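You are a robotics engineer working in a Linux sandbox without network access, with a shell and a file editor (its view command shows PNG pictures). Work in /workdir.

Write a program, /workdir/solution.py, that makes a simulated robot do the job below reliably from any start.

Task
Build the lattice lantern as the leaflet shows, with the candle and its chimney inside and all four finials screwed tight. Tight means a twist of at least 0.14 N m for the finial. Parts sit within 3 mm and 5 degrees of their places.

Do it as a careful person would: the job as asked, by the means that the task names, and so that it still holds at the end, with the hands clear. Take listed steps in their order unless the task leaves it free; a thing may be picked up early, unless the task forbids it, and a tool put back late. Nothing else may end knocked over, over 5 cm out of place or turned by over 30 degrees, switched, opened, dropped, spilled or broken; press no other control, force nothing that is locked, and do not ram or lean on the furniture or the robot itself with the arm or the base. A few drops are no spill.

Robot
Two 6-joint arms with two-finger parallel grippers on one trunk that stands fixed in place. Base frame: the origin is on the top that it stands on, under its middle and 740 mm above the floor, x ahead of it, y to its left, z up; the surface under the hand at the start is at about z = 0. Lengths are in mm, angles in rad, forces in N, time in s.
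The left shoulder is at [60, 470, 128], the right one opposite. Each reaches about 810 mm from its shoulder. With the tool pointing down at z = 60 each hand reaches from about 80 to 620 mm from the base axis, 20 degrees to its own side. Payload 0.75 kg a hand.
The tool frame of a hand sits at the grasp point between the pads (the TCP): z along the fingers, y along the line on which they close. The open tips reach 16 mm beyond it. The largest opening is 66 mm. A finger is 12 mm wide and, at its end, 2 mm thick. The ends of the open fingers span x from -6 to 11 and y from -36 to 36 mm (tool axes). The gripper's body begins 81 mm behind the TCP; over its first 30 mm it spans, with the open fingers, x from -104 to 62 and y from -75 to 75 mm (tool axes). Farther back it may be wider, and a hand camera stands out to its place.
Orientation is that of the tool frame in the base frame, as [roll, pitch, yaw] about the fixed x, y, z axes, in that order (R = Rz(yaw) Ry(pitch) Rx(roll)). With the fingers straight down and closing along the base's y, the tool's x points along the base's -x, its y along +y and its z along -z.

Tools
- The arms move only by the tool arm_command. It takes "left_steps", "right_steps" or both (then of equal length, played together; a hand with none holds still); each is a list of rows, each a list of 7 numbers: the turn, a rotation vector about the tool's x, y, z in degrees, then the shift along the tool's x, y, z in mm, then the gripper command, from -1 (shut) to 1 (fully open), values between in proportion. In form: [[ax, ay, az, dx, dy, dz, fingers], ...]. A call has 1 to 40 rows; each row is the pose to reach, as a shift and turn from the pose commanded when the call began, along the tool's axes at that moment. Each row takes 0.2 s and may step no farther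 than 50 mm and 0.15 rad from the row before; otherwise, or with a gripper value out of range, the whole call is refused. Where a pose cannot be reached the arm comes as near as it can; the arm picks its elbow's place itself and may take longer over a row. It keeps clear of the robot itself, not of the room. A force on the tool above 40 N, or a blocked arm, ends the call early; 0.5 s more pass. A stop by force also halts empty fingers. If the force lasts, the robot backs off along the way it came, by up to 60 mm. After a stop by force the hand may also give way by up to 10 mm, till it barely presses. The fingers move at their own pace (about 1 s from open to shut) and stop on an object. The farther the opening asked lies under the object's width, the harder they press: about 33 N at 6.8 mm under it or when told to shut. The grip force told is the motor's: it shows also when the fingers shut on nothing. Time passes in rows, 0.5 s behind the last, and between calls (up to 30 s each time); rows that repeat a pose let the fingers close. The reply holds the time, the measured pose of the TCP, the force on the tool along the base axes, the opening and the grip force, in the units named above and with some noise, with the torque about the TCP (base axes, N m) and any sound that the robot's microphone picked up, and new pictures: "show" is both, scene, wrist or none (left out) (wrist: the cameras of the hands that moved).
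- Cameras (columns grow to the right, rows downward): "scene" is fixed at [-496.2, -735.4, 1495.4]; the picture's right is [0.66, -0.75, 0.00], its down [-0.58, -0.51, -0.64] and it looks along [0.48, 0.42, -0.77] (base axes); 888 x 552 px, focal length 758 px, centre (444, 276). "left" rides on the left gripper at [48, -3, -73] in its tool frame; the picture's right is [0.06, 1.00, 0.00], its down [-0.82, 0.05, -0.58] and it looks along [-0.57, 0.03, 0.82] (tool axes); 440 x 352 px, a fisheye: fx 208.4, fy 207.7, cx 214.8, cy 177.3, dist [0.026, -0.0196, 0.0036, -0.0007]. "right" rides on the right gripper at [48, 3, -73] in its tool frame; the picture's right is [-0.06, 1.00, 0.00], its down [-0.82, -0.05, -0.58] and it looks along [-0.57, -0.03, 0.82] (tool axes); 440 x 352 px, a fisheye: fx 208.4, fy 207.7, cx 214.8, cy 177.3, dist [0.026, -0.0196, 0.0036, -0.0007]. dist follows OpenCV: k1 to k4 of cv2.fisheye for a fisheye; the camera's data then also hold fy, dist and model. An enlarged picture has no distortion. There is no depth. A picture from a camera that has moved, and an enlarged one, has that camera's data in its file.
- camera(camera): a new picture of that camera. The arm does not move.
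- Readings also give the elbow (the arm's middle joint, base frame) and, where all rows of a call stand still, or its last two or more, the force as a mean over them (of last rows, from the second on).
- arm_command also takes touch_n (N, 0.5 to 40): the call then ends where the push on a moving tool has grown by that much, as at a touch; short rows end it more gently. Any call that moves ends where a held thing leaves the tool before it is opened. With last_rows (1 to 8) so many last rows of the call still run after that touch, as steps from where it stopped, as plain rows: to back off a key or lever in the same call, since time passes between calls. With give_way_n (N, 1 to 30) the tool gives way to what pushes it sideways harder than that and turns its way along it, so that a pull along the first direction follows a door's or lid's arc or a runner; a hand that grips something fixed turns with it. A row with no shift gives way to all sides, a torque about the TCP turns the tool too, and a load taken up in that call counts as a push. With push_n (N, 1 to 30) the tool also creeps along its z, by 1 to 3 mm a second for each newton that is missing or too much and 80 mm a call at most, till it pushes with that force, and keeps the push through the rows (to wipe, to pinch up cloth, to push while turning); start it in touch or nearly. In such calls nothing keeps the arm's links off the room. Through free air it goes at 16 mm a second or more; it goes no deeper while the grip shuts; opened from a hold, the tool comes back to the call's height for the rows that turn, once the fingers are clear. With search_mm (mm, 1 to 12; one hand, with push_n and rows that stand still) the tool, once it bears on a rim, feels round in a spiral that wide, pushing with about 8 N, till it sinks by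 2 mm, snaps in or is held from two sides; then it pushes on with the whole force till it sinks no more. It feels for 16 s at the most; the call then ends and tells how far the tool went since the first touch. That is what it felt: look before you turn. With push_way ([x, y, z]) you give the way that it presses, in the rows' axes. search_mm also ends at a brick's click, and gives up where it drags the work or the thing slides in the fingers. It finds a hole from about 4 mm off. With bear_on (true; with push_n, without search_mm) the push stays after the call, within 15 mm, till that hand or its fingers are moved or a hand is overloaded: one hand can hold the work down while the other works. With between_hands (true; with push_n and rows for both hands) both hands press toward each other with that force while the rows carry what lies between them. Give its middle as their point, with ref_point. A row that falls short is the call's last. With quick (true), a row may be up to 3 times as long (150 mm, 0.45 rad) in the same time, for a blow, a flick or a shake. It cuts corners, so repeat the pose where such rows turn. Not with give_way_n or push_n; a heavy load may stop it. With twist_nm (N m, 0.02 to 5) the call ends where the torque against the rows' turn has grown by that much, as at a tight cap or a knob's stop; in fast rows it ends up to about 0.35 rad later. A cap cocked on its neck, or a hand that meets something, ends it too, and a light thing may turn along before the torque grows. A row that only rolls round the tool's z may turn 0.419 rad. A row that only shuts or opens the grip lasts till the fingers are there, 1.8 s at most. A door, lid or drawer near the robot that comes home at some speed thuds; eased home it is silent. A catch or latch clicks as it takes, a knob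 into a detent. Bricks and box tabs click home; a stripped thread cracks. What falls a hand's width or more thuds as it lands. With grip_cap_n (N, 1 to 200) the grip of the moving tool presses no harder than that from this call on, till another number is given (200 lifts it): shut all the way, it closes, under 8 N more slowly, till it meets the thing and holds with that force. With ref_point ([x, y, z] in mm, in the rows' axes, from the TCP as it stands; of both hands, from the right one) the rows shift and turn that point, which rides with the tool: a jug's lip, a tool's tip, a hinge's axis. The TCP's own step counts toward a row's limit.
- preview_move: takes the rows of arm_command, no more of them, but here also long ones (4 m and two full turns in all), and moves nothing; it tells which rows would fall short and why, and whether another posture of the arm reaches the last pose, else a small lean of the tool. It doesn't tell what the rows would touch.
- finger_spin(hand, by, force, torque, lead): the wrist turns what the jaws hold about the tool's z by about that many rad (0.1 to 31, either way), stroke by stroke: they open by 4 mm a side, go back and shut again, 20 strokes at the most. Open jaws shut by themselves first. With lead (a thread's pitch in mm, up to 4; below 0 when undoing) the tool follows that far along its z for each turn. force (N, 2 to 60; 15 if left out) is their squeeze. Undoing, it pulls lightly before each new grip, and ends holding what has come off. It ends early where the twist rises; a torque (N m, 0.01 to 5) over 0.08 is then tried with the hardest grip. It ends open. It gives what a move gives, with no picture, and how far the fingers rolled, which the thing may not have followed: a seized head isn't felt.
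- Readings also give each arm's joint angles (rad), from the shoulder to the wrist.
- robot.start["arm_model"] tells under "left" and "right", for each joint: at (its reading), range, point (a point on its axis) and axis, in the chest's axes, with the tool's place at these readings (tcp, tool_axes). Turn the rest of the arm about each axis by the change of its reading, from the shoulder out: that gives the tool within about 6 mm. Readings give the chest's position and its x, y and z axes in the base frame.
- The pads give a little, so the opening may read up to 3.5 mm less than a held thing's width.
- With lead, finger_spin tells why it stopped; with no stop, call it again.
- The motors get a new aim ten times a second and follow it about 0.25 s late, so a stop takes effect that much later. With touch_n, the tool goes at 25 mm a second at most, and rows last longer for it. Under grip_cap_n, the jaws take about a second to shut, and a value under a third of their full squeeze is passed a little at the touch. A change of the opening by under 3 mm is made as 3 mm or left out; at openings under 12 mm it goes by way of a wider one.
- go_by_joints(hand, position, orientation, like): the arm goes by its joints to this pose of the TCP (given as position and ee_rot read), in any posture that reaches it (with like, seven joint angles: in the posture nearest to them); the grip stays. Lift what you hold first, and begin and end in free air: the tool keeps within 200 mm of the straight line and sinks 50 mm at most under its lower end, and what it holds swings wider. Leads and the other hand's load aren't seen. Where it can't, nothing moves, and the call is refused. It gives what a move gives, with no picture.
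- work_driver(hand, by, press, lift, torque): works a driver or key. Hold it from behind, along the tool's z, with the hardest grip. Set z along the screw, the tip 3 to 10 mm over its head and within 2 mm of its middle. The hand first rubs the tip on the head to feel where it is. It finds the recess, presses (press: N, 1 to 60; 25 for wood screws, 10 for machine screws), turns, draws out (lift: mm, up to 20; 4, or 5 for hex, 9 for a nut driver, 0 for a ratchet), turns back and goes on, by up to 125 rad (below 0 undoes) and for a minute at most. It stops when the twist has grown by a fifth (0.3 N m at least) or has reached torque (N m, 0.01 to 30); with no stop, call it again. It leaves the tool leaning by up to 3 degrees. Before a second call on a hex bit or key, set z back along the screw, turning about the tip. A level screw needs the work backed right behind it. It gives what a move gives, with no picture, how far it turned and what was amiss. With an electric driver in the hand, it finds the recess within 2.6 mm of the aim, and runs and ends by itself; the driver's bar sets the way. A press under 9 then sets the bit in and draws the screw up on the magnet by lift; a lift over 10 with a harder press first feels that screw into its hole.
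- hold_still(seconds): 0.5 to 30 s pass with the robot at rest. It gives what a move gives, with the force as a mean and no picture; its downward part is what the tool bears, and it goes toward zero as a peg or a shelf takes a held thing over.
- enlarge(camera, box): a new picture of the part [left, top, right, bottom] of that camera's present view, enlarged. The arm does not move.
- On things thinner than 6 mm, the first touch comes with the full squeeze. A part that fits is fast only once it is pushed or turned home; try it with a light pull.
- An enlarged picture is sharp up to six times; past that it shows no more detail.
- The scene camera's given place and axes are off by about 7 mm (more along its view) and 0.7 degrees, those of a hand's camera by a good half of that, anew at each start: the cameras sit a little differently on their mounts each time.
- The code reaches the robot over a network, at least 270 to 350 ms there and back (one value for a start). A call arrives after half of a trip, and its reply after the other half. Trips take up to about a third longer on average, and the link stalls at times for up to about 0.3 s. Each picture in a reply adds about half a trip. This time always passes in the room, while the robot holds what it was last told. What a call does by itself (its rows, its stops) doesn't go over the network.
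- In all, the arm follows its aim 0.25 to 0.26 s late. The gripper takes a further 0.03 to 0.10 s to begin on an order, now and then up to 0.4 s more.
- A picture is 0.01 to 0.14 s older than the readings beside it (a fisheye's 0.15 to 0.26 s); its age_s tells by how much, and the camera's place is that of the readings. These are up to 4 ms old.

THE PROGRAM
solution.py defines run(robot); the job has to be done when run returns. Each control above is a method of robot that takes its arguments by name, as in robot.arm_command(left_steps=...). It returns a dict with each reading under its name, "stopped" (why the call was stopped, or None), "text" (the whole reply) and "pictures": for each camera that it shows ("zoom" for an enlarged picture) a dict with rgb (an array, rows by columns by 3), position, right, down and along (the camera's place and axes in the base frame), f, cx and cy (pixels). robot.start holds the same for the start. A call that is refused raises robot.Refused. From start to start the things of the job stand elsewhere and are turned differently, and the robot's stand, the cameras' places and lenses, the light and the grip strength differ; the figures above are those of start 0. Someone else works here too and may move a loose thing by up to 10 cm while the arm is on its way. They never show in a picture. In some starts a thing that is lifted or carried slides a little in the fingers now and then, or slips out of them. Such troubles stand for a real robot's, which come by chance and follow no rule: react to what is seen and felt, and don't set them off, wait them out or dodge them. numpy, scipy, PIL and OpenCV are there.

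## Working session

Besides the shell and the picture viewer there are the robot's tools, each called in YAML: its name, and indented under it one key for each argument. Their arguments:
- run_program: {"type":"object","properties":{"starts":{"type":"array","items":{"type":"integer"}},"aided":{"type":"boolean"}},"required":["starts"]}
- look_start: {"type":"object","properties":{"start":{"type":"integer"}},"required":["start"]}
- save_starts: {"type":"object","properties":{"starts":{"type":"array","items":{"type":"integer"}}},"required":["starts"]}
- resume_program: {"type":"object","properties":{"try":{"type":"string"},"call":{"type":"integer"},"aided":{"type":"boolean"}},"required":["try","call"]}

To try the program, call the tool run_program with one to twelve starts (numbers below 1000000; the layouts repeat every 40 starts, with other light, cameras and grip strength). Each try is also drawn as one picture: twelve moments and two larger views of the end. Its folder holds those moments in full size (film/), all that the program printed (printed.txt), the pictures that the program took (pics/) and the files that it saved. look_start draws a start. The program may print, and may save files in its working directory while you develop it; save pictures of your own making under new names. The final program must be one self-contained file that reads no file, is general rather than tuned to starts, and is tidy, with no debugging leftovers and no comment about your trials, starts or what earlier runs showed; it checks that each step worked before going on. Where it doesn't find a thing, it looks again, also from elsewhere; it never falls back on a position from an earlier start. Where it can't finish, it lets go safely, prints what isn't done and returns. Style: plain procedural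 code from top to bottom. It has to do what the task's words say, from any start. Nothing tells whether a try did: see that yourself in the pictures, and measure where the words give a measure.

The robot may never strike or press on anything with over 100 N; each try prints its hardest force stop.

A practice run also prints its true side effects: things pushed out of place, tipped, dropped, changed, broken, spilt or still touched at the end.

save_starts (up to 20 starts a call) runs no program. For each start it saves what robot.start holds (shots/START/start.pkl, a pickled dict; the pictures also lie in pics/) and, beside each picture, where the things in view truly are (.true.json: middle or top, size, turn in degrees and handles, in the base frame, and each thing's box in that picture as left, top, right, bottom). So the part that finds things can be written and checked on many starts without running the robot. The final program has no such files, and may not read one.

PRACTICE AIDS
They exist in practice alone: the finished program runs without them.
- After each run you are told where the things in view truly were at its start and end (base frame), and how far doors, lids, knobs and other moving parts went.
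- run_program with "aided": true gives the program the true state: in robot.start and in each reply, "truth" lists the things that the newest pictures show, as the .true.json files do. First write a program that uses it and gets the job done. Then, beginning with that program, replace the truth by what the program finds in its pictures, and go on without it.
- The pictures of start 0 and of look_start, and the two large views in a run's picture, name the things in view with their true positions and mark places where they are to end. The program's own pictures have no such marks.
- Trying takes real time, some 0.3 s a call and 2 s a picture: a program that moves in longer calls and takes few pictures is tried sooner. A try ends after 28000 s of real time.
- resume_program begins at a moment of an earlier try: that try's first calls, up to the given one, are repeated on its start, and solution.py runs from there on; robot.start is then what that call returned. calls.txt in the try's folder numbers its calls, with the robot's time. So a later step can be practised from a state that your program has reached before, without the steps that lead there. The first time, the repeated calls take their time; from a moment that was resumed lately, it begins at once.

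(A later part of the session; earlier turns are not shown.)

```bash
cd /workdir && wc -l src/*.py && cat src/a_math.py src/b_shapes.py src/c_vision.py
```

```text
   65 src/a_math.py
  119 src/b_shapes.py
  174 src/c_vision.py
  273 src/d_arm.py
  163 src/e_look.py
  258 src/f_search.py
  118 src/g_grasp.py
  240 src/h_handle.py
  168 src/i_job.py
 1578 total
from itertools import product

import cv2
import numpy as np
from scipy.optimize import least_squares
from scipy.spatial import ConvexHull
from scipy.spatial.transform import Rotation

UP = np.array([0.0, 0.0, 1.0])
HANDS = ("left", "right")
SIDE = {"left": 1, "right": -1}
OTHER = {"left": "right", "right": "left"}
CORNERS = ((1, 1), (-1, 1), (-1, -1), (1, -1))


# ---------------------------------------------------------------- poses (4 x 4 matrices, mm and rad)

def unit(v):
    return v / (length(v)[..., None] + 1e-12)


def length(v):
    return np.sqrt(np.einsum("...i,...i", v, v))


def pose(place=(0, 0, 0), axes=None):
    T = np.eye(4)
    T[:3, 3] = place
    if axes is not None:
        T[:3, :3] = axes
    return T


def shift(x=0.0, y=0.0, z=0.0):
    return pose((x, y, z))


def turn(x=0.0, y=0.0, z=0.0):
    return pose(axes=cv2.Rodrigues(np.array([x, y, z], float))[0])


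def inverse(T):
    return pose(-T[:3, 3] @ T[:3, :3], T[:3, :3].T)


def apply(T, points):
    return np.asarray(points, float) @ T[:3, :3].T + T[:3, 3]


def nudged(T, step):
    """T shifted by step[:3] and turned about its own origin by step[3:], both along the base axes."""
    return pose(T[:3, 3] + step[:3], turn(*step[3:])[:3, :3] @ T[:3, :3])


def difference(A, B):
    """The step that nudges B to A."""
    return np.r_[A[:3, 3] - B[:3, 3], Rotation.from_matrix(A[:3, :3] @ B[:3, :3].T).as_rotvec()]


def yaw_of(T):
    return np.arctan2(T[1, 0] - T[0, 1], T[0, 0] + T[1, 1])


def lean_of(T):
    return np.arccos(np.clip(T[2, 2], -1, 1))


# ---------------------------------------------------------------- shapes of the parts and of the robot

def block(x0, x1, y0, y1, z0, z1):
    return [(x, y, z) for x in (x0, x1) for y in (y0, y1) for z in (z0, z1)]


def drum(radius, z0, z1, x=0.0, y=0.0, sides=12):
    angles = np.arange(sides) * 2 * np.pi / sides
    return [(x + radius * np.cos(a), y + radius * np.sin(a), z) for a in angles for z in (z0, z1)]


def square(half, z, x=0.0, y=0.0):
    return [(x + a * half, y + b * half, z) for a, b in CORNERS]


def outline(points):
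    return list(zip(points, points[1:] + points[:1]))


def lathe(profile, x=0.0, y=0.0):
    """The cones of a turned shape, from its (radius, height) pairs."""
    return [(x, y, *a, *b) for a, b in zip(profile, profile[1:])]


def along(a, b, spacing):
    count = max(1, round(length(np.subtract(b, a)) / spacing))
    return np.asarray(a) + np.outer((np.arange(count) + 0.5) / count, np.subtract(b, a))


def solid(corners):
    """A convex solid: its planes, points along its edges and a sphere round it."""
    corners = np.array(corners, float)
    hull = ConvexHull(corners)
    points = [corners]
    for face, triangle in enumerate(hull.simplices):
        for k, neighbour in enumerate(hull.neighbors[face]):
            if face < neighbour and hull.equations[face, :3] @ hull.equations[neighbour, :3] < 0.999:
                a, b = corners[np.delete(triangle, k)]
                points.append(along(a, b, max(6, length(b - a) / 25)))
    middle = (corners.min(0) + corners.max(0)) / 2
    return {"planes": np.unique(hull.equations.round(5), axis=0), "points": np.insert(np.vstack(points), 3, 1, 1),
            "middle": np.r_[middle, 1], "radius": length(corners - middle).max(), "corners": corners}


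def shape(solids, lines=(), rings=(), cones=(), spacing=3.0):
    """Solids for hiding and clearance; straight edges, circles (x, y, z, radius) and cones to look for."""
    points, ways = [np.zeros((0, 3))], [np.zeros((0, 3))]
    for a, b in lines:
        points.append(along(a, b, spacing))
        ways.append(np.tile(unit(np.subtract(b, a)), (len(points[-1]), 1)))
    for x, y, z, radius in rings:
        angles = np.linspace(0, 2 * np.pi, max(12, round(2 * np.pi * radius / spacing)), endpoint=False)
        points.append(np.c_[x + radius * np.cos(angles), y + radius * np.sin(angles), z + 0 * angles])
        ways.append(np.c_[-np.sin(angles), np.cos(angles), 0 * angles])
    return {"solids": [solid(s) for s in solids], "corners": np.vstack(solids), "points": np.vstack(points),
            "ways": np.vstack(ways), "cones": cones, "spacing": spacing}


RODS = [(52.0 * a, 52.0 * b) for a, b in CORNERS]
ROD_TIP = 162.0
FINGER = [(-3.5, 8.5, 0, 1.5, 16), (-8.3, 12, 0.7, 8, 0), (-19, 20, 4.5, 22, -30), (-30, 30, 7, 26, -55),
          (-21, 21, 7, 26, -68)]
FINIAL_TOP = [(4.5, 12.5), (8.5, 19), (5.8, 26), (0.5, 30)]
LEAFLET = [(x + 0.57 * z, y, z) for x, y in ((490, -345), (510, 120), (620, 170), (700, -345)) for z in (0, 260)]
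SHAPES = {
    "base": shape([block(-75, 75, -75, 75, 0, 22)] + [drum(2.6, 18, ROD_TIP, x, y, 6) for x, y in RODS],
                  outline(square(74.7, 22)) + [e for x, y in RODS for e in outline(square(11.4, 22, x, y))],
                  [(0, 0, 26, 30.35), (0, 0, 26, 34.7)] + [(x, y, ROD_TIP, 1.6) for x, y in RODS],
                  [c for x, y in RODS for c in lathe([(2.35, 24), (2.35, ROD_TIP - 2)], x, y)]),
    "lantern": shape([block(-75, 75, -75, 75, 0, 22), block(-70, 70, -70, 70, 0, 185)]),
    "rod": shape([drum(2.6, 110, ROD_TIP, sides=6)], [], [(0, 0, ROD_TIP, 1.6)], lathe([(2.35, 24), (2.35, ROD_TIP - 2)])),
    "cup": shape([drum(30, 0, 10, sides=16), drum(1, 10, 18, sides=4)], [],
                 [(0, 0, 18, 29.5), (0, 0, 18, 26.75), (0, 0, 12, 19), (0, 0, 12, 16.5), (0, 0, 0, 29.7)],
                 lathe([(29.7, 0), (29.7, 18)]), 2),
    "candle": shape([drum(16, 0, 60)], [], [(0, 0, 0, 15.8), (0, 0, 60, 15.8)], lathe([(15.9, 0), (15.9, 60)]), 2),
    "wick": shape([drum(0.5, 60, 68, sides=4)], cones=lathe([(0.8, 61), (0.8, 67.5)]), spacing=0.5),
    "chimney": shape([drum(26, 0, 105, sides=16)], [], [(0, 0, 105, 26), (0, 0, 105, 24), (0, 0, 0, 26)],
                     lathe([(26, 0), (26, 105)]), 2),
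    "post": shape([block(a * 3.4, a * 11, b * 3.4, b * 11, 0, 125) for a, b in CORNERS] + [block(-6, 6, -6, 6, 0, 125)],
                  [e for a, b in CORNERS for z in (0, 125) for e in outline(square(3.65, z, a * 7.1, b * 7.1))]
                  + outline(square(2.95, 125))
                  + [((a * x, b * y, 0), (a * x, b * y, 125)) for a, b in CORNERS
                     for x, y in ((10.75, 10.75), (10.75, 3.45), (3.45, 10.75))], spacing=2.5),
    "panel": shape([block(-45.3, 45.3, -2.5, 2.5, 0, 118)],
                   [e for y in (-2.5, 2.5) for w, z in ((45, 0), (37, 8))
                    for e in outline([(-w, y, z), (w, y, z), (w, y, 118 - z), (-w, y, 118 - z)])]),
    "holder": shape([block(-35, 35, a * 3.3, a * 11.3, 0, 16) for a in (-1, 1)]),
    "frame": shape([block(-67, 67, a * 37, a * 67, 0, 12) for a in (-1, 1)]
                   + [block(a * 37, a * 67, -67, 67, 0, 12) for a in (-1, 1)],
                   [e for half in (66.6, 37) for z in (0, 12) for e in outline(square(half, z))],
                   [(x, y, 12, 3.45) for x, y in RODS]),
    "hood": shape([square(40, 6) + square(40, 8) + square(13, 29), drum(11, 29, 48), drum(12.5, 48, 51),
                   block(-35.5, 35.5, -35.5, 35.5, 0, 6)],
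                  [e for half, z in ((40, 7.8), (35.3, 0), (13, 28.8)) for e in outline(square(half, z))]
                  + list(zip(square(40, 7.8), square(13, 28.8))),
                  [(0, 0, 50.5, 12.5), (0, 0, 48, 12.5), (0, 0, 29, 11)], lathe([(11, 29), (11, 48)]), 2),
    "finial": shape([drum(11, 0, 10), [p for r, z in FINIAL_TOP for p in drum(r, z, z, sides=8)]], [],
                    [(0, 0, 0, 10.8), (0, 0, 9.8, 10.8), (0, 0, 0, 2.5)],
                    lathe([(10.8, 0), (10.8, 9.8)]) + lathe(FINIAL_TOP), 1),
    "board": shape([block(-148, 148, -375, 375, 0, 12)], outline([(147 * a, 374 * b, 12) for a, b in CORNERS]), spacing=8),
    "room": shape([block(-200, 900, -900, 900, -30, 0), drum(54, 0, 50), drum(24, 50, 700),
                   LEAFLET] + [drum(104, 0, 22, 60, y, 8) for y in (-470, 470)]
                  + [drum(62, 22, 82, 60, y, 8) for y in (-470, 470)] + [drum(45, 82, 160, 60, y, 8) for y in (-470, 470)]),
    "unknown": shape([block(100, 570, -550, 420, 0, 185)]),
    "upper arm": shape([block(-25, 25, -45, 45, 60, 250), block(-25, 85, -45, 45, 250, 325)]),
    "forearm": shape([block(0, 200, -40, 40, -40, 40), block(200, 320, -35, 35, -25, 25)]),
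    "hand": shape([block(-20, 20, -75, 75, -96, -68), block(-36, 36, -22, 22, -130, -80), block(36, 62, -12, 12, -90, -69),
                   block(-22, 22, -28, 28, -215, -130), block(-106, -36, -22, 22, -135, -95)]),
    "finger+": shape([[p for x0, x1, y0, y1, z in FINGER for p in block(x0, x1, y0, y1, z, z)]]),
    "finger-": shape([[p for x0, x1, y0, y1, z in FINGER for p in block(x0, x1, -y0, -y1, z, z)]]),
    "finger tips": shape([drum(1, -100, -99)],
                         [((x0, a * y0, z0), (x1, a * y1, z1)) for a in (-1, 1) for x0, y0, z0, x1, y1, z1 in
                          ((-1, 32.9, 16, 7.5, 32.9, 16), (-1.4, 33, 15, -5.5, 33.7, 0), (8.5, 35.9, 15, 12, 41, 0))],
                         spacing=1),
}




# ---------------------------------------------------------------- pictures and the fitting of shapes to them

def camera_pose(picture):
    axes = np.array([picture["right"], picture["down"], picture["along"]], float).T
    return pose(picture["position"], Rotation.from_matrix(axes).as_matrix())


def make_view(picture, T):
    """A picture without distortion, ready for the search for edges; T is where its camera is believed to be."""
    rgb = cv2.GaussianBlur(np.asarray(picture["rgb"], np.float32), (0, 0), 0.7)
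    return {"T": T, "f": picture["f"], "centre": np.array([picture["cx"], picture["cy"]]) - 0.5, "rgb": rgb,
            "maps": {}, "robot": []}


def gradients(image, glass):
    """How a picture changes along its rows and its columns; glass shows by its green tint more than by its shade."""
    if glass:
        red, green, _ = cv2.split(cv2.GaussianBlur(image, (0, 0), 0.8))
        image = np.dstack([0.3 * image, 3200 * (green - red) / (green + red + 40)])
    return [cv2.Sobel(image, -1, *order, scale=0.125) for order in ((1, 0), (0, 1))]


def project(view, points):
    local = apply(inverse(view["T"]), points)
    return view["centre"] + view["f"] * local[..., :2] / np.maximum(local[..., 2:], 1.0)


def rays(view, pixels):
    flat = (np.asarray(pixels, float) - view["centre"]) / view["f"]
    return unit(np.concatenate([flat, np.ones_like(flat[..., :1])], -1) @ view["T"][:3, :3].T)


def inside(view, pixels, margin=3):
    return np.all((pixels > margin) & (pixels < np.array(view["rgb"].shape[1::-1]) - 1 - margin), -1)


def sample(image, pixels):
    pixels = pixels.astype(np.float32)
    return cv2.remap(image, pixels[..., 0], pixels[..., 1], cv2.INTER_LINEAR, borderMode=cv2.BORDER_CONSTANT)


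def contour(thing, eye):
    """Points on the edges and on the outline of a thing as seen from eye, with the direction of the edge at each."""
    form = SHAPES[thing["kind"]]
    ex, ey, ez = apply(inverse(thing["T"]), eye)
    points, ways = [form["points"]], [form["ways"]]
    for x, y, r0, z0, r1, z1 in form["cones"]:
        cosine = (r0 + (r1 - r0) / (z1 - z0) * (ez - z0)) / (np.hypot(ex - x, ey - y) + 1e-6)
        for sign in (-1, 1) if abs(cosine) < 0.95 else ():
            angle = np.arctan2(ey - y, ex - x) + sign * np.arccos(cosine)
            a, b = [np.array([x + r * np.cos(angle), y + r * np.sin(angle), z]) for r, z in ((r0, z0), (r1, z1))]
            points.append(along(a, b, form["spacing"]))
            ways.append(np.tile(unit(b - a), (len(points[-1]), 1)))
    return apply(thing["T"], np.vstack(points)), np.vstack(ways) @ thing["T"][:3, :3].T


def hidden(eye, points, things):
    """Which of the points the things hide from eye."""
    covered = np.zeros(len(points), bool)
    for thing in [thing for thing in things if thing["kind"] not in ("chimney", "unknown")]:
        back = inverse(thing["T"])
        start = apply(back, eye)
        sight = apply(back, points) - start
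        ways = unit(sight)
        for body in SHAPES[thing["kind"]]["solids"]:
            to_middle = body["middle"][:3] - start
            near = np.flatnonzero(~covered & (to_middle @ to_middle - (ways @ to_middle) ** 2 < body["radius"] ** 2))
            if len(near):
                outside = body["planes"] @ np.r_[start, 1] + thing.get("shrink", 0.5)
                slope = sight[near] @ body["planes"][:, :3].T
                crossing = -outside / np.where(np.abs(slope) < 1e-9, 1e-9, slope)
                enter = np.where(slope < 0, crossing, 0).max(1)
                leave = np.where(slope >= 0, crossing, 1).min(1)
                covered[near] = np.maximum(enter, 22 / length(sight[near])) < np.minimum(leave, 1)
    return covered


def find_edges(view, thing, things, reach):
    """Look across the thing's visible contour, reach mm either way, for the strongest edges that run along it."""
    eye = view["T"][:3, 3]
    points, ways = contour(thing, eye)
    pixels = project(view, points)
    local = apply(inverse(view["T"]), points)
    keep = inside(view, pixels) & (local[:, 2] > 15) & (np.abs(np.sum(unit(points - eye) * ways, 1)) < 0.99)
    keep[keep] = ~hidden(eye, points[keep], things + view["robot"])
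    if keep.sum() < 4:
        return None
    points, ways, pixels, local = points[keep], ways[keep], pixels[keep], local[keep]
    stride = project(view, points + 0.1 * ways) - pixels
    tangent = unit(stride)
    normal = tangent[:, ::-1] * (1, -1)
    slope = np.c_[normal, -np.sum(normal * local[:, :2], 1) / local[:, 2]] * view["f"] / local[:, 2:]
    scale = length(slope)
    span = int(np.clip(reach * np.percentile(scale, 80), 4, 70))
    strip = pixels[:, None] + np.arange(-span, span + 1)[:, None] * normal[:, None]
    left, top, right, bottom = np.maximum(np.r_[strip.min((0, 1)) - 6, strip.max((0, 1)) + 7], 0).astype(int)
    dx, dy = [sum(sample(image, strip - (left, top) + k * tangent[:, None]) for k in (-2, 0, 2)) / 3
              for image in gradients(view["rgb"][top:bottom, left:right], thing["kind"] == "chimney")]
    across = length(dx * normal[:, None, :1] + dy * normal[:, None, 1:])
    clean = np.maximum(across - 1.5 * length(dx * tangent[:, None, :1] + dy * tangent[:, None, 1:]) - 0.7, 0)
    strength = clean / (clean + 2.5 + 0.04 * sample(view["rgb"], strip).mean(2))
    before, here, after = across[:, :-2], across[:, 1:-1], across[:, 2:]
    strength = strength[:, 1:-1] * ((here > before) & (here >= after))
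    offset = np.arange(1 - span, span) + np.clip((after - before) / (2 * np.abs(2 * here - before - after) + 1e-6), -1, 1)
    best = np.argsort(-strength, 1)[:, :6]
    return {"view": view, "thing": thing, "points": points, "slope": slope @ view["T"][:3, :3].T, "scale": scale,
            "offset": np.take_along_axis(offset, best, 1), "strength": np.take_along_axis(strength, best, 1),
            "weight": np.minimum(1, length(stride) * 10 * SHAPES[thing["kind"]]["spacing"] / 4)}


def freedom(members, spread, about=None, axes=None):
    """Things or views that may move as one: by about spread (three shifts, three turns), round the point about."""
    basis = np.kron(np.eye(2), np.eye(3) if axes is None else axes) * np.array(spread, float)
    basis = basis[:, np.flatnonzero(spread)]
    return {"members": members, "basis": basis, "moved": np.zeros(basis.shape[1]),
            "about": np.array(members[0]["T"][:3, 3] if about is None else about, float)}


def edge_slopes(edges, free):
    """How far, in pixels, each contour point goes across its edge for each of the free motions."""
    sign = sum((member is edges["thing"]) - (member is edges["view"]) for member in free["members"])
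    return sign * np.c_[edges["slope"], np.cross(edges["points"] - free["about"], edges["slope"])] @ free["basis"]


def match(steps, slopes, offset, strength, blur):
    """For each trial step and contour point: how well an edge matches it, and where that edge is."""
    score = strength * np.exp(-0.5 * ((offset - (steps @ slopes.T)[..., None]) / blur[:, None]) ** 2)
    return score.max(2), offset[np.arange(len(offset)), score.argmax(2)]


def fit(views, targets, things, frees, reaches=(6, 2.5, 1.5)):
    """Move what is free till the targets' contours lie on edges in the views. Gives the share that does, 0 to 1."""
    things = things + [t for t in targets if not any(t is other for other in things)]
    random = np.random.default_rng(0)
    for stage, reach in enumerate(reaches):
        found = [e for e in (find_edges(v, t, things, reach) for v in views for t in targets) if e]
        if not found:
            return 0.0
        offset, strength, weight, scale = [np.concatenate([e[key] for e in found])
                                           for key in ("offset", "strength", "weight", "scale")]
        slopes = np.vstack([np.hstack([edge_slopes(e, free) for free in frees]) for e in found])
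        moved = np.concatenate([free["moved"] for free in frees])
        sharp = np.hypot(0.7, 0.25 * scale)
        steps = np.zeros((1, len(moved)))
        if stage == 0 and reach > 3:
            few = slice(None, None, 1 + len(weight) // 300)
            trials = random.normal(size=(1200, len(moved))) * random.uniform(0.4, 1.3, (1200, 1))
            blur = np.hypot(sharp, 0.1 * reach * scale)[few]
            scores = match(trials, slopes[few], offset[few], strength[few], blur)[0] @ weight[few]
            steps = np.vstack([steps, trials[np.argsort(-scores)[:24]]])
        for blur in np.array([0.2, 0.15, 0.1, 0.07, 0.04, 0.02, 0, 0]) * reach:
            score, goal = match(steps, slopes, offset, strength, np.hypot(sharp, blur * scale))
            pull = slopes.T * (score * weight / (2 * np.hypot(sharp, blur * scale)) ** 2)[:, None]
            stiffness = pull @ slopes + np.eye(len(moved))
            steps = np.linalg.solve(stiffness, pull @ goal[..., None] - moved[:, None])[..., 0]
        score = match(steps, slopes, offset, strength, 1.3 * sharp)[0] * weight
        best = np.argmax(score.sum(1) / weight.sum() - 0.002 * length(steps + moved) ** 2)
        doubt, first = np.linalg.inv(stiffness[best]), 0
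        for free in frees:
            own = slice(first, first + len(free["moved"]))
            step = free["basis"] @ steps[best, own]
            motion = nudged(pose(free["about"]), step) @ pose(-free["about"])
            for member in free["members"]:
                member["T"] = motion @ member["T"]
            free.update(moved=free["moved"] + steps[best, own], about=free["about"] + step[:3],
                        doubt=np.sqrt(np.diag(free["basis"] @ doubt[own, own] @ free["basis"].T)))
            first = own.stop
    for item in views + targets:
        mine = np.concatenate([[item is e["view"] or item is e["thing"]] * len(e["weight"]) for e in found])
        item["seen"] = weight[mine].sum()
        item["support"] = score[best, mine].sum() / (item["seen"] + 3)
    return score[best].sum() / (weight.sum() + 3)
```

```bash
cd /workdir && cat src/d_arm.py src/e_look.py
```

```text
# ---------------------------------------------------------------- what the program knows, and the arms' geometry

CELL = {}
ARMS = {}
THINGS = []
ROOM = {"kind": "room", "T": np.eye(4)}
SHOULDERS = {hand: shift(60, 470 * SIDE[hand], 128) for hand in HANDS}
LIMITS = np.array([[-2.6, -1.5, 0.6, -2.8, 0.25, -2.95], [2.6, 1.1, 2.85, 2.8, 2.15, 2.95]])
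LEVERS = np.array([550, 550, 450, 250, 250, 120])


class Setback(Exception):
    """A step did not work out as planned."""


def links(joints):
    """The poses of the upper arm, the forearm and the tool, as seen from the shoulder."""
    upper = turn(z=joints[0]) @ turn(y=joints[1])
    fore = upper @ shift(59.55, 0, 300) @ turn(y=joints[2] - np.pi / 2) @ turn(x=joints[3])
    return upper, fore, fore @ shift(300) @ turn(y=joints[4] + np.pi / 2) @ turn(z=joints[5]) @ shift(z=199.8)


def joints_for(T):
    """The joint angles that bring the tool to T, as seen from the shoulder."""
    x, y, z = T[:3, 3] - 199.8 * T[:3, 2]
    bend = np.arccos(np.clip((x * x + y * y + z * z - 305.85 ** 2 - 300 ** 2) / (2 * 305.85 * 300), -1, 1))
    rise = np.arctan2(np.hypot(x, y), z) - np.arctan2(300 * np.sin(bend), 305.85 + 300 * np.cos(bend))
    wrist = turn(y=np.pi / 2 - rise - bend) @ turn(z=-np.arctan2(y, x)) @ T
    return np.array([np.arctan2(y, x), rise - 0.19595, bend + 0.19595, np.arctan2(wrist[1, 2], -wrist[2, 2]),
                     np.arccos(np.clip(wrist[0, 2], -1, 1)), np.arctan2(wrist[0, 1], -wrist[0, 0])])


def tool_pose(hand, joints=None):
    arm = ARMS[hand]
    return arm["stand"] @ links((arm["joints"] if joints is None else joints) + arm["zero"])[2]


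def reach(hand, T, slack=0.0):
    """The joint readings at which the tool truly is at T, or None where it cannot get there."""
    joints = joints_for(inverse(ARMS[hand]["stand"]) @ T) - ARMS[hand]["zero"]
    slack = slack * np.array([1, 1, 3, 2, 0.5, 1.3])
    return joints if np.all((joints > LIMITS[0] - slack) & (joints < LIMITS[1] + slack)) else None


def posture(hand, T):
    joints = reach(hand, T, 0.1)
    if joints is None:
        raise Setback(f"the {hand} hand does not reach that far")
    return joints


def arm_parts(hand, joints=None, width=None):
    arm = ARMS[hand]
    upper, fore, tool = [arm["stand"] @ T for T in links((arm["joints"] if joints is None else joints) + arm["zero"])]
    width = width or max(arm["width"], arm["opening"])
    return [{"kind": "upper arm", "T": upper}, {"kind": "forearm", "T": fore}, {"kind": "hand", "T": tool},
            {"kind": "finger+", "T": tool @ shift(y=width / 2)}, {"kind": "finger-", "T": tool @ shift(y=-width / 2)}]


def moving_parts(hand, joints=None):
    """The forearm, the hand and what it holds."""
    arm, parts = ARMS[hand], arm_parts(hand, joints)[1:]
    return parts + ([{"kind": arm["held"]["kind"], "T": parts[1]["T"] @ arm["grasp"]}] if arm["held"] else [])


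def all_but(*left_out):
    return [thing for thing in THINGS if not any(thing is other for other in left_out)]


# ---------------------------------------------------------------- clearance and routes

def bodies(things):
    """The solids of the things where they stand, gathered for gap()."""
    found = [(body, thing["T"], inverse(thing["T"])) for thing in things for body in SHAPES[thing["kind"]]["solids"]]
    planes = [body["planes"] @ back for body, _, back in found]
    return {"planes": planes, "all planes": np.vstack(planes), "firsts": np.cumsum([0] + [len(p) for p in planes[:-1]]),
            "points": [body["points"] @ T.T for body, T, _ in found],
            "middles": np.array([T @ body["middle"] for body, T, _ in found]),
            "radii": np.array([body["radius"] for body, _, _ in found])}


def gap(things, obstacles, enough=30.0):
    """The clearance between things and obstacles, up to enough; below zero where they overlap."""
    for thing in things:
        for body in SHAPES[thing["kind"]]["solids"]:
            middle = thing["T"] @ body["middle"]
            apart = np.maximum(np.maximum.reduceat(obstacles["all planes"] @ middle, obstacles["firsts"]),
                               length(obstacles["middles"] - middle) - obstacles["radii"])
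            near = np.flatnonzero(apart - body["radius"] < enough)
            if len(near):
                points, planes = thing["T"] @ body["points"].T, body["planes"] @ inverse(thing["T"])
            for k in near:
                enough = min(enough, (obstacles["planes"][k] @ points).max(0).min(),
                             (planes @ obstacles["points"][k].T).max(0).min())
    return enough


def between(start, goal, stride):
    return np.linspace(start, goal, 2 + int(length((goal - start) * LEVERS) / stride))[1:]


def route(hand, goal):
    """Postures that lead the arm, and what it holds, round everything else to the posture goal."""
    ends = [ARMS[hand]["joints"], goal]
    obstacles = bodies(all_but(ARMS[hand]["held"]) + arm_parts(OTHER[hand]))
    room = [gap(moving_parts(hand, end), obstacles) - 3 for end in ends]

    def clear(a, b):
        for joints in between(a, b, 20)[::-1]:
            needed = min([20] + [r + 0.12 * length((joints - end) * LEVERS) for r, end in zip(room, ends)])
            if gap(moving_parts(hand, joints), obstacles, needed) < needed:
                return False
        return True

    random = np.random.default_rng(CELL["calls"])
    trees = [[[end]] for end in ends]
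    for attempt in range(900):
        spread = min(1.0, 0.1 + attempt / 100) * random.uniform(0.2, 1)
        via = ends[0] + np.clip(random.uniform(-0.4, 1.4), 0, 1) * (goal - ends[0])
        via = np.clip(via + spread * random.normal([0, -0.5, -0.1, 0, 0, 0], [0.3, 0.3, 0.3, 0.4, 0.4, 0.6]), *LIMITS)
        via, joined = via if attempt else goal, []
        for tree in trees:
            branch = min(tree, key=lambda path: length((path[-1] - via) * LEVERS))
            if clear(branch[-1], via):
                tree.append(branch + [via])
                joined.append(tree[-1])
        if len(joined) == 2:
            rest, path = joined[0][1:] + joined[1][-2::-1], [ends[0]]
            while rest:
                k = next(k for k in reversed(range(len(rest))) if k == 0 or clear(path[-1], rest[k]))
                path, rest = path + [rest[k]], rest[k + 1:]
            return path[1:]
    raise Setback(f"no free way for the {hand} arm")


# ---------------------------------------------------------------- moving the arms

def take_readings(reply):
    CELL["calls"] += 1
    for hand, arm in ARMS.items():
        arm["read"] = pose(reply[f"{hand}_position"], Rotation.from_euler("xyz", reply[f"{hand}_ee_rot"]).as_matrix())
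        arm.update(joints=joints_for(inverse(SHOULDERS[hand]) @ arm["read"]), width=reply[f"{hand}_width"],
                   twist=-arm["read"][:3, 2] @ reply[f"{hand}_wrist_torque"])
        if arm["held"]:
            arm["held"]["T"] = tool_pose(hand) @ arm["grasp"]
    return reply


def fix_command(hand):
    """Give the arm an absolute pose, since rows count from the commanded pose and that is not reported."""
    arm = ARMS[hand]
    arm["command"] = shift(z=6) @ arm["read"]
    try:
        take_readings(CELL["robot"].go_by_joints(
            hand=hand, position=arm["command"][:3, 3].tolist(),
            orientation=Rotation.from_matrix(arm["command"][:3, :3]).as_euler("xyz").tolist()))
        arm["adrift"] = False
    except CELL["robot"].Refused:
        arm["command"] = arm["read"]


def lead_of(hand):
    """How far the joints' commands lie ahead of their readings."""
    return joints_for(inverse(SHOULDERS[hand]) @ ARMS[hand]["command"]) - ARMS[hand]["joints"]


def friction(joints):
    """The leads at which the joints begin to move backwards and forwards."""
    radius = length(apply(links(joints)[2], (0, 0, -140))[:2])
    return np.array([[-3, -8 - 0.08 * radius, -15, -5, -7, -4], [3, -3, 3, 5, 2, 4]]) / 1000


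def commands_for(hand, path):
    """The poses to command for a path of postures: each leads by as much as the joints' friction holds back."""
    last, poses = ARMS[hand]["joints"], []
    lead = np.clip(lead_of(hand), *friction(last) + np.outer([-1, 1], [0.004, 0.008, 0.008, 0.01, 0.008, 0.008]))
    for joints in path:
        step, last = joints - last, joints
        missing = np.where(step < 0, *friction(joints)) - lead
        most = np.abs(step) * np.where(missing * step > 0, [0.5, 3, 0.6, 0.3, 0.3, 0.3], 0.2)
        lead = lead + np.clip(missing, -most, most)
        poses.append(SHOULDERS[hand] @ links(joints + lead)[2])
    return poses


def send(hand, poses, **options):
    """Command the poses row by row; a stop on the way is a setback."""
    arm = ARMS[hand]
    arm["parked"] = False
    for batch in [poses[first:first + 40] for first in range(0, len(poses), 40)]:
        steps = [difference(inverse(arm["command"]) @ T, np.eye(4)) for T in batch]
        rows = [np.r_[np.degrees(step[3:]), step[:3], arm["opening"] / 33 - 1].tolist() for step in steps]
        reply = take_readings(CELL["robot"].arm_command(**{f"{hand}_steps": rows}, **options))
        if reply["stopped"] or any("out of reach" in key for key in reply):
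            arm.update(command=arm["read"], adrift=True)
            raise Setback(reply["stopped"] or f"the {hand} arm fell short")
        arm["command"] = batch[-1]


def follow(hand, path, stride=45):
    rows = [joints for a, b in zip([ARMS[hand]["joints"]] + path, path) for joints in
            np.linspace(a, b, 2 + int(max(length((b - a) * LEVERS) / stride, np.abs(b - a).max() / 0.12)))[1:]]
    poses = [ARMS[hand]["command"]]
    for T in commands_for(hand, rows):
        step = difference(T, poses[-1])
        count = 1 + int(max(length(step[:3]) / 49, length(step[3:]) / 0.148))
        poses += [nudged(poses[-1], step * k / count) for k in range(1, count + 1)]
    send(hand, poses[1:])


def way_up(hand, joints):
    """Postures straight above this one, up to where the hand is clear of the things round it, also when it opens."""
    things, others, path = bodies(all_but(ROOM, ARMS[hand]["held"])), bodies([ROOM] + arm_parts(OTHER[hand])), []
    while gap(moving_parts(hand, joints) + arm_parts(hand, joints, 66)[3:], things) < 20:
        joints = reach(hand, shift(z=10) @ tool_pose(hand, joints), 0.05)
        if joints is None or gap(moving_parts(hand, joints), others) < 0:
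            break
        path.append(joints)
    return path


def travel(hand, goal, opening=66.0):
    """Go to a posture: slowly up into the open, across by a free way, and slowly down."""
    arm = ARMS[hand]
    if arm["adrift"]:
        fix_command(hand)
    follow(hand, way_up(hand, arm["joints"]))
    arm["opening"] = arm["opening"] if arm["held"] else opening
    down = way_up(hand, goal)[::-1] + [goal]
    path = [arm["joints"]] + route(hand, down[0])
    follow(hand, [between(*path[:2], 15)[0], *path[1:-1], *between(*path[-2:], 10)[1:][-3:], *down])


def park(hand):
    arm = ARMS[hand]
    if not arm["parked"]:
        travel(hand, np.array([-0.1 * SIDE[hand], -0.6, 1.65, 0, 1.5, np.clip(arm["joints"][5], -1.6, 1.6)]))
        arm["parked"] = True


def park_both():
    for hand in sorted(HANDS, key=lambda hand: -ARMS[hand]["read"][2, 3]):
        park(hand)


def move_straight(hand, T, stride=15):
    """Move the tool to T along a line, and ease in at the end."""
    step, poses, left = difference(tool_pose(hand), T), [], 0.0
    distance = length(step[:3]) + 10 * stride * length(step[3:]) + 0.01
    while left < distance:
        poses.insert(0, nudged(T, step * left / distance))
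        left += min(stride, 1.2 + left / 3)
    follow(hand, [posture(hand, S) for S in poses], 70)


def set_fingers(hand, opening, force=200):
    ARMS[hand]["opening"] = float(np.clip(opening, 0, 66))
    send(hand, [ARMS[hand]["command"]] * 3, grip_cap_n=force)


def servo(hand, T, point, gain=0.7):
    """One small step of the tool towards T that cares most for where point (tool frame) lies sideways."""
    joints, offset = ARMS[hand]["joints"], pose(point)
    here = tool_pose(hand) @ offset
    care = np.array([1, 1, 0.5, 50, 50, 50])
    slopes = np.array([difference(tool_pose(hand, joints + 1e-3 * e) @ offset, here) * 1e3 * care for e in np.eye(6)]).T
    error = difference(T @ offset, here) * care
    step = np.linalg.solve(slopes.T @ slopes + 25 * np.eye(6), slopes.T @ error)
    if -0.025 < step[1] < 0:  # the shoulder does not rise by so little: the other joints make up for it
        step = np.linalg.solve(slopes.T @ slopes + np.diag([25, 1e9, 25, 25, 25, 25]), slopes.T @ error)
    follow(hand, [joints + gain * step])


# ---------------------------------------------------------------- taking pictures

def camera_place(camera, joints=None):
    return CELL["scene"] if camera == "scene" else tool_pose(camera, joints) @ ARMS[camera]["mount"]


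def lens_pixels(camera, T, points):
    """Where the points lie in a camera's whole picture, and which of them are in it."""
    lens, local = CELL["lenses"][camera], apply(inverse(T), points)
    angle = np.arctan2(length(local[:, :2]), local[:, 2])
    if camera == "scene":
        radius = np.tan(angle)
    else:
        radius = angle * np.polyval([*lens["dist"][::-1], 1], angle ** 2)
    pixels = (lens["cx"], lens["cy"]) + lens["f"] * radius[:, None] * unit(local[:, :2])
    return pixels, (angle < 0.95) & np.all((pixels > 0) & (pixels < lens["rgb"].shape[1::-1]), 1)


def robot_parts():
    return [dict(part, shrink=-1.0) for hand in HANDS for part in arm_parts(hand)]


def snap(camera, points):
    """An enlarged picture round the points, as a list with one view, or with none where the camera misses them."""
    T, size = camera_place(camera), np.array(CELL["lenses"][camera]["rgb"].shape[1::-1])
    pixels, within = lens_pixels(camera, T, points)
    if not within.any():
        return []
    low, high = np.clip(pixels.min(0), 0, size), np.clip(pixels.max(0), 0, size)
    half = np.maximum((high - low) / 2, size[1] / 12)
    middle = np.clip((low + high) / 2, half, size - half)
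    reply = CELL["robot"].enlarge(camera=camera, box=np.r_[middle - half, middle + half].round(1).tolist())
    CELL["calls"] += 1
    return [dict(make_view(reply["pictures"]["zoom"], T), robot=robot_parts(), camera=camera,
                 believed=T, focus=np.mean(points, 0), range=length(np.mean(points, 0) - T[:3, 3]))]


def look_at(points, cameras):
    return [view for camera in cameras for view in snap(camera, points)]


def ball(centre, radius):
    return np.asarray(centre) + radius * unit(np.mgrid[-1:2, -1:2, -1:2].reshape(3, -1).T)


def middle_of(thing):
    corners = SHAPES[thing["kind"]]["corners"]
    return apply(thing["T"], (corners.min(0) + corners.max(0)) / 2)


def around(thing, margin):
    """Points that enclose a thing with a margin."""
    corners = apply(thing["T"], SHAPES[thing["kind"]]["corners"])
    return np.vstack([corners + margin * unit(corners - middle_of(thing)), middle_of(thing)])


def viewpoints(hand, target, distances, elevations, count=400):
    """Random postures from which the hand's camera sees target past its fingertips."""
    random = np.random.default_rng(CELL["calls"])
    for _ in range(count):
        T = (pose(target) @ turn(z=random.uniform(-np.pi, np.pi)) @ turn(y=np.pi / 2 + random.uniform(*elevations))
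             @ turn(z=random.uniform(-np.pi, np.pi)) @ shift(z=-random.uniform(*distances)) @ turn(y=0.15)
             @ pose(-ARMS[hand]["mount"][:3, 3]))
        joints = reach(hand, T, -0.05)
        if joints is not None and abs(joints[3]) < 1.7:
            yield joints


def comfort(joints):
    """Zero for a posture well within the arm's reach, and less near its limits."""
    return -30 * max(0, 1.0 - joints[2]) - 15 * max(0, 0.6 - joints[4]) - abs(joints[3]) ** 2 - 0.3 * abs(joints[5])


def watch(hand, focus, postures, distances=(150, 330), elevations=(0.3, 0.9)):
    """Bring an idle hand to where it has a free sight of the focus, clear of the other arm in these postures."""
    other = [part for joints in postures for part in moving_parts(OTHER[hand], joints)]
    obstacles, sights = bodies(THINGS + other), all_but(ARMS[OTHER[hand]]["held"]) + other[:4]
    first = unit((camera_place(OTHER[hand], postures[0])[:3, 3] - focus)[:2])

    def worth(joints):
        eye = camera_place(hand, joints)[:3, 3]
        room = gap(moving_parts(hand, joints), obstacles, 45)
        return (min(room - 45, 5 * (room - 30)) / 10 - 6 * hidden(eye, ball(focus, 25), sights).mean()
                + comfort(joints) / 3 - 2 * (unit((eye - focus)[:2]) @ first) ** 2 - length(eye - focus) / 60)

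    travel(hand, max(viewpoints(hand, focus, distances, elevations, 1000), key=worth, default=ARMS[hand]["joints"]))


# ---------------------------------------------------------------- calibration of arms and cameras on the lantern's base

ERRORS = np.r_[[7] * 3, [0.01] * 3, 0, 0.01, 0.01, 0.035, 0.035, 0.035, [4] * 3, [0.006] * 3]


def sighting(view, thing):
    """The camera's pose from a fitted thing, with a weight that tells how sure each part of that pose is."""
    edges = find_edges(view, thing, [thing], 1.5)
    slopes = edge_slopes(edges, freedom([view], [1] * 6, axes=thing["T"][:3, :3]))
    score = match(np.zeros((1, 6)), slopes, edges["offset"], edges["strength"], np.hypot(0.7, 0.25 * edges["scale"]))[0]
    doubt = np.linalg.inv(slopes.T * score * edges["weight"] @ slopes + 1e-3 * np.eye(6))
    doubt = 2 * doubt + np.diag([0.2] * 3 + [0.0007] * 3) ** 2
    return {"T": inverse(thing["T"]) @ view["T"], "weight": np.linalg.cholesky(np.linalg.inv(doubt)).T,
            "hand": view["camera"], "joints": ARMS[view["camera"]]["joints"], "of": thing["kind"]}


def adjust(sightings):
    """Find the base's place and each arm's stand, joint zeros and camera mount from the sightings that agree."""
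    base = CELL["base"]
    guess = base["T"]

    def misfit(x):
        base["T"] = nudged(guess, np.array([40 * x[0], 40 * x[1], 0, 0, 0, 0.1 * x[2]]))
        for (hand, arm), errors in zip(ARMS.items(), x[3:].reshape(2, -1) * ERRORS):
            arm.update(stand=nudged(SHOULDERS[hand], errors[:6]), zero=errors[6:12],
                       mount=nudged(arm["given mount"], errors[12:]))
        expected = [inverse(base["T"]) @ camera_place(s["hand"], s["joints"]) if s["of"] == "base"
                    else ARMS[s["hand"]]["mount"] for s in sightings]
        return np.concatenate([x] + [s["weight"] @ difference(s["T"], T) for s, T in zip(sightings, expected)])

    while sightings:
        best = least_squares(misfit, np.zeros(3 + 2 * len(ERRORS)), x_scale=100, ftol=1e-3).x
        misfits = length(misfit(best)[len(best):].reshape(-1, 6))
        if misfits.max() < 9:
            break
        sightings = [s for s, miss in zip(sightings, misfits) if miss < misfits.max()]
    return sightings


def calibrate():
    """Look at the base and at the fingertips from several postures, since the readings are millimetres off."""
    base, sightings = CELL["base"], []
    for hand in HANDS:
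        obstacles = bodies(THINGS + arm_parts(OTHER[hand]))
        choices = [joints for joints in viewpoints(hand, middle_of(base), (280, 380), (0.8, 1.5), 1500)
                   if gap(moving_parts(hand, joints), obstacles) >= 30]
        chosen = [min(choices, key=lambda joints: length(joints[3:] - (0, 1.3, 0)))]
        for _ in range(6):
            chosen.append(max(choices, key=lambda joints: length((chosen - joints) * (2, 1, 1, 1, 1.5, 0.8)).min()))
        for joints in sorted(chosen, key=lambda joints: joints[5]):
            travel(hand, joints)
            rough = sum(s["hand"] == hand and s["of"] == "base" for s in sightings) < 2
            for view in snap(hand, around(base, 40 if rough else 12)):
                if rough:
                    fit([view], [base], [], [freedom([view], [12, 12, 8, 0.035, 0.035, 0.035])], (45, 12, 4))
                if fit([view], [base], [], [freedom([view], [4, 4, 4, 0.025, 0.025, 0.025], middle_of(base))],
                       (12, 4, 2, 1.5)) > 0.35:
                    sightings.append(sighting(view, base))
            tips = {"kind": "finger tips", "T": tool_pose(hand)}
            for view in snap(hand, apply(tips["T"], block(-10, 20, -48, 48, 0, 20))) if rough else []:
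                view["robot"] = []
                if fit([view], [tips], [], [freedom([view], [4, 4, 4, 0.005, 0.005, 0.005])], (12, 3, 1.5)) > 0.45:
                    sightings.append(sighting(view, tips))
            agreed = adjust(sightings)
        if sum(s["hand"] == hand for s in agreed) < 5:
            raise Setback(f"the {hand} camera did not make out the base")
        park(hand)
    for view in snap("scene", around(base, 45)):
        fit([view], [base], [], [freedom([view], [15, 15, 15, 0.012, 0.012, 0.012], middle_of(base))], (45, 10, 3))
        fit([view], [base], [], [freedom([view], [8, 8, 8, 0.01, 0.01, 0.01], middle_of(base))], (20, 6, 2, 1.5))
        CELL["scene"] = view["T"]
```

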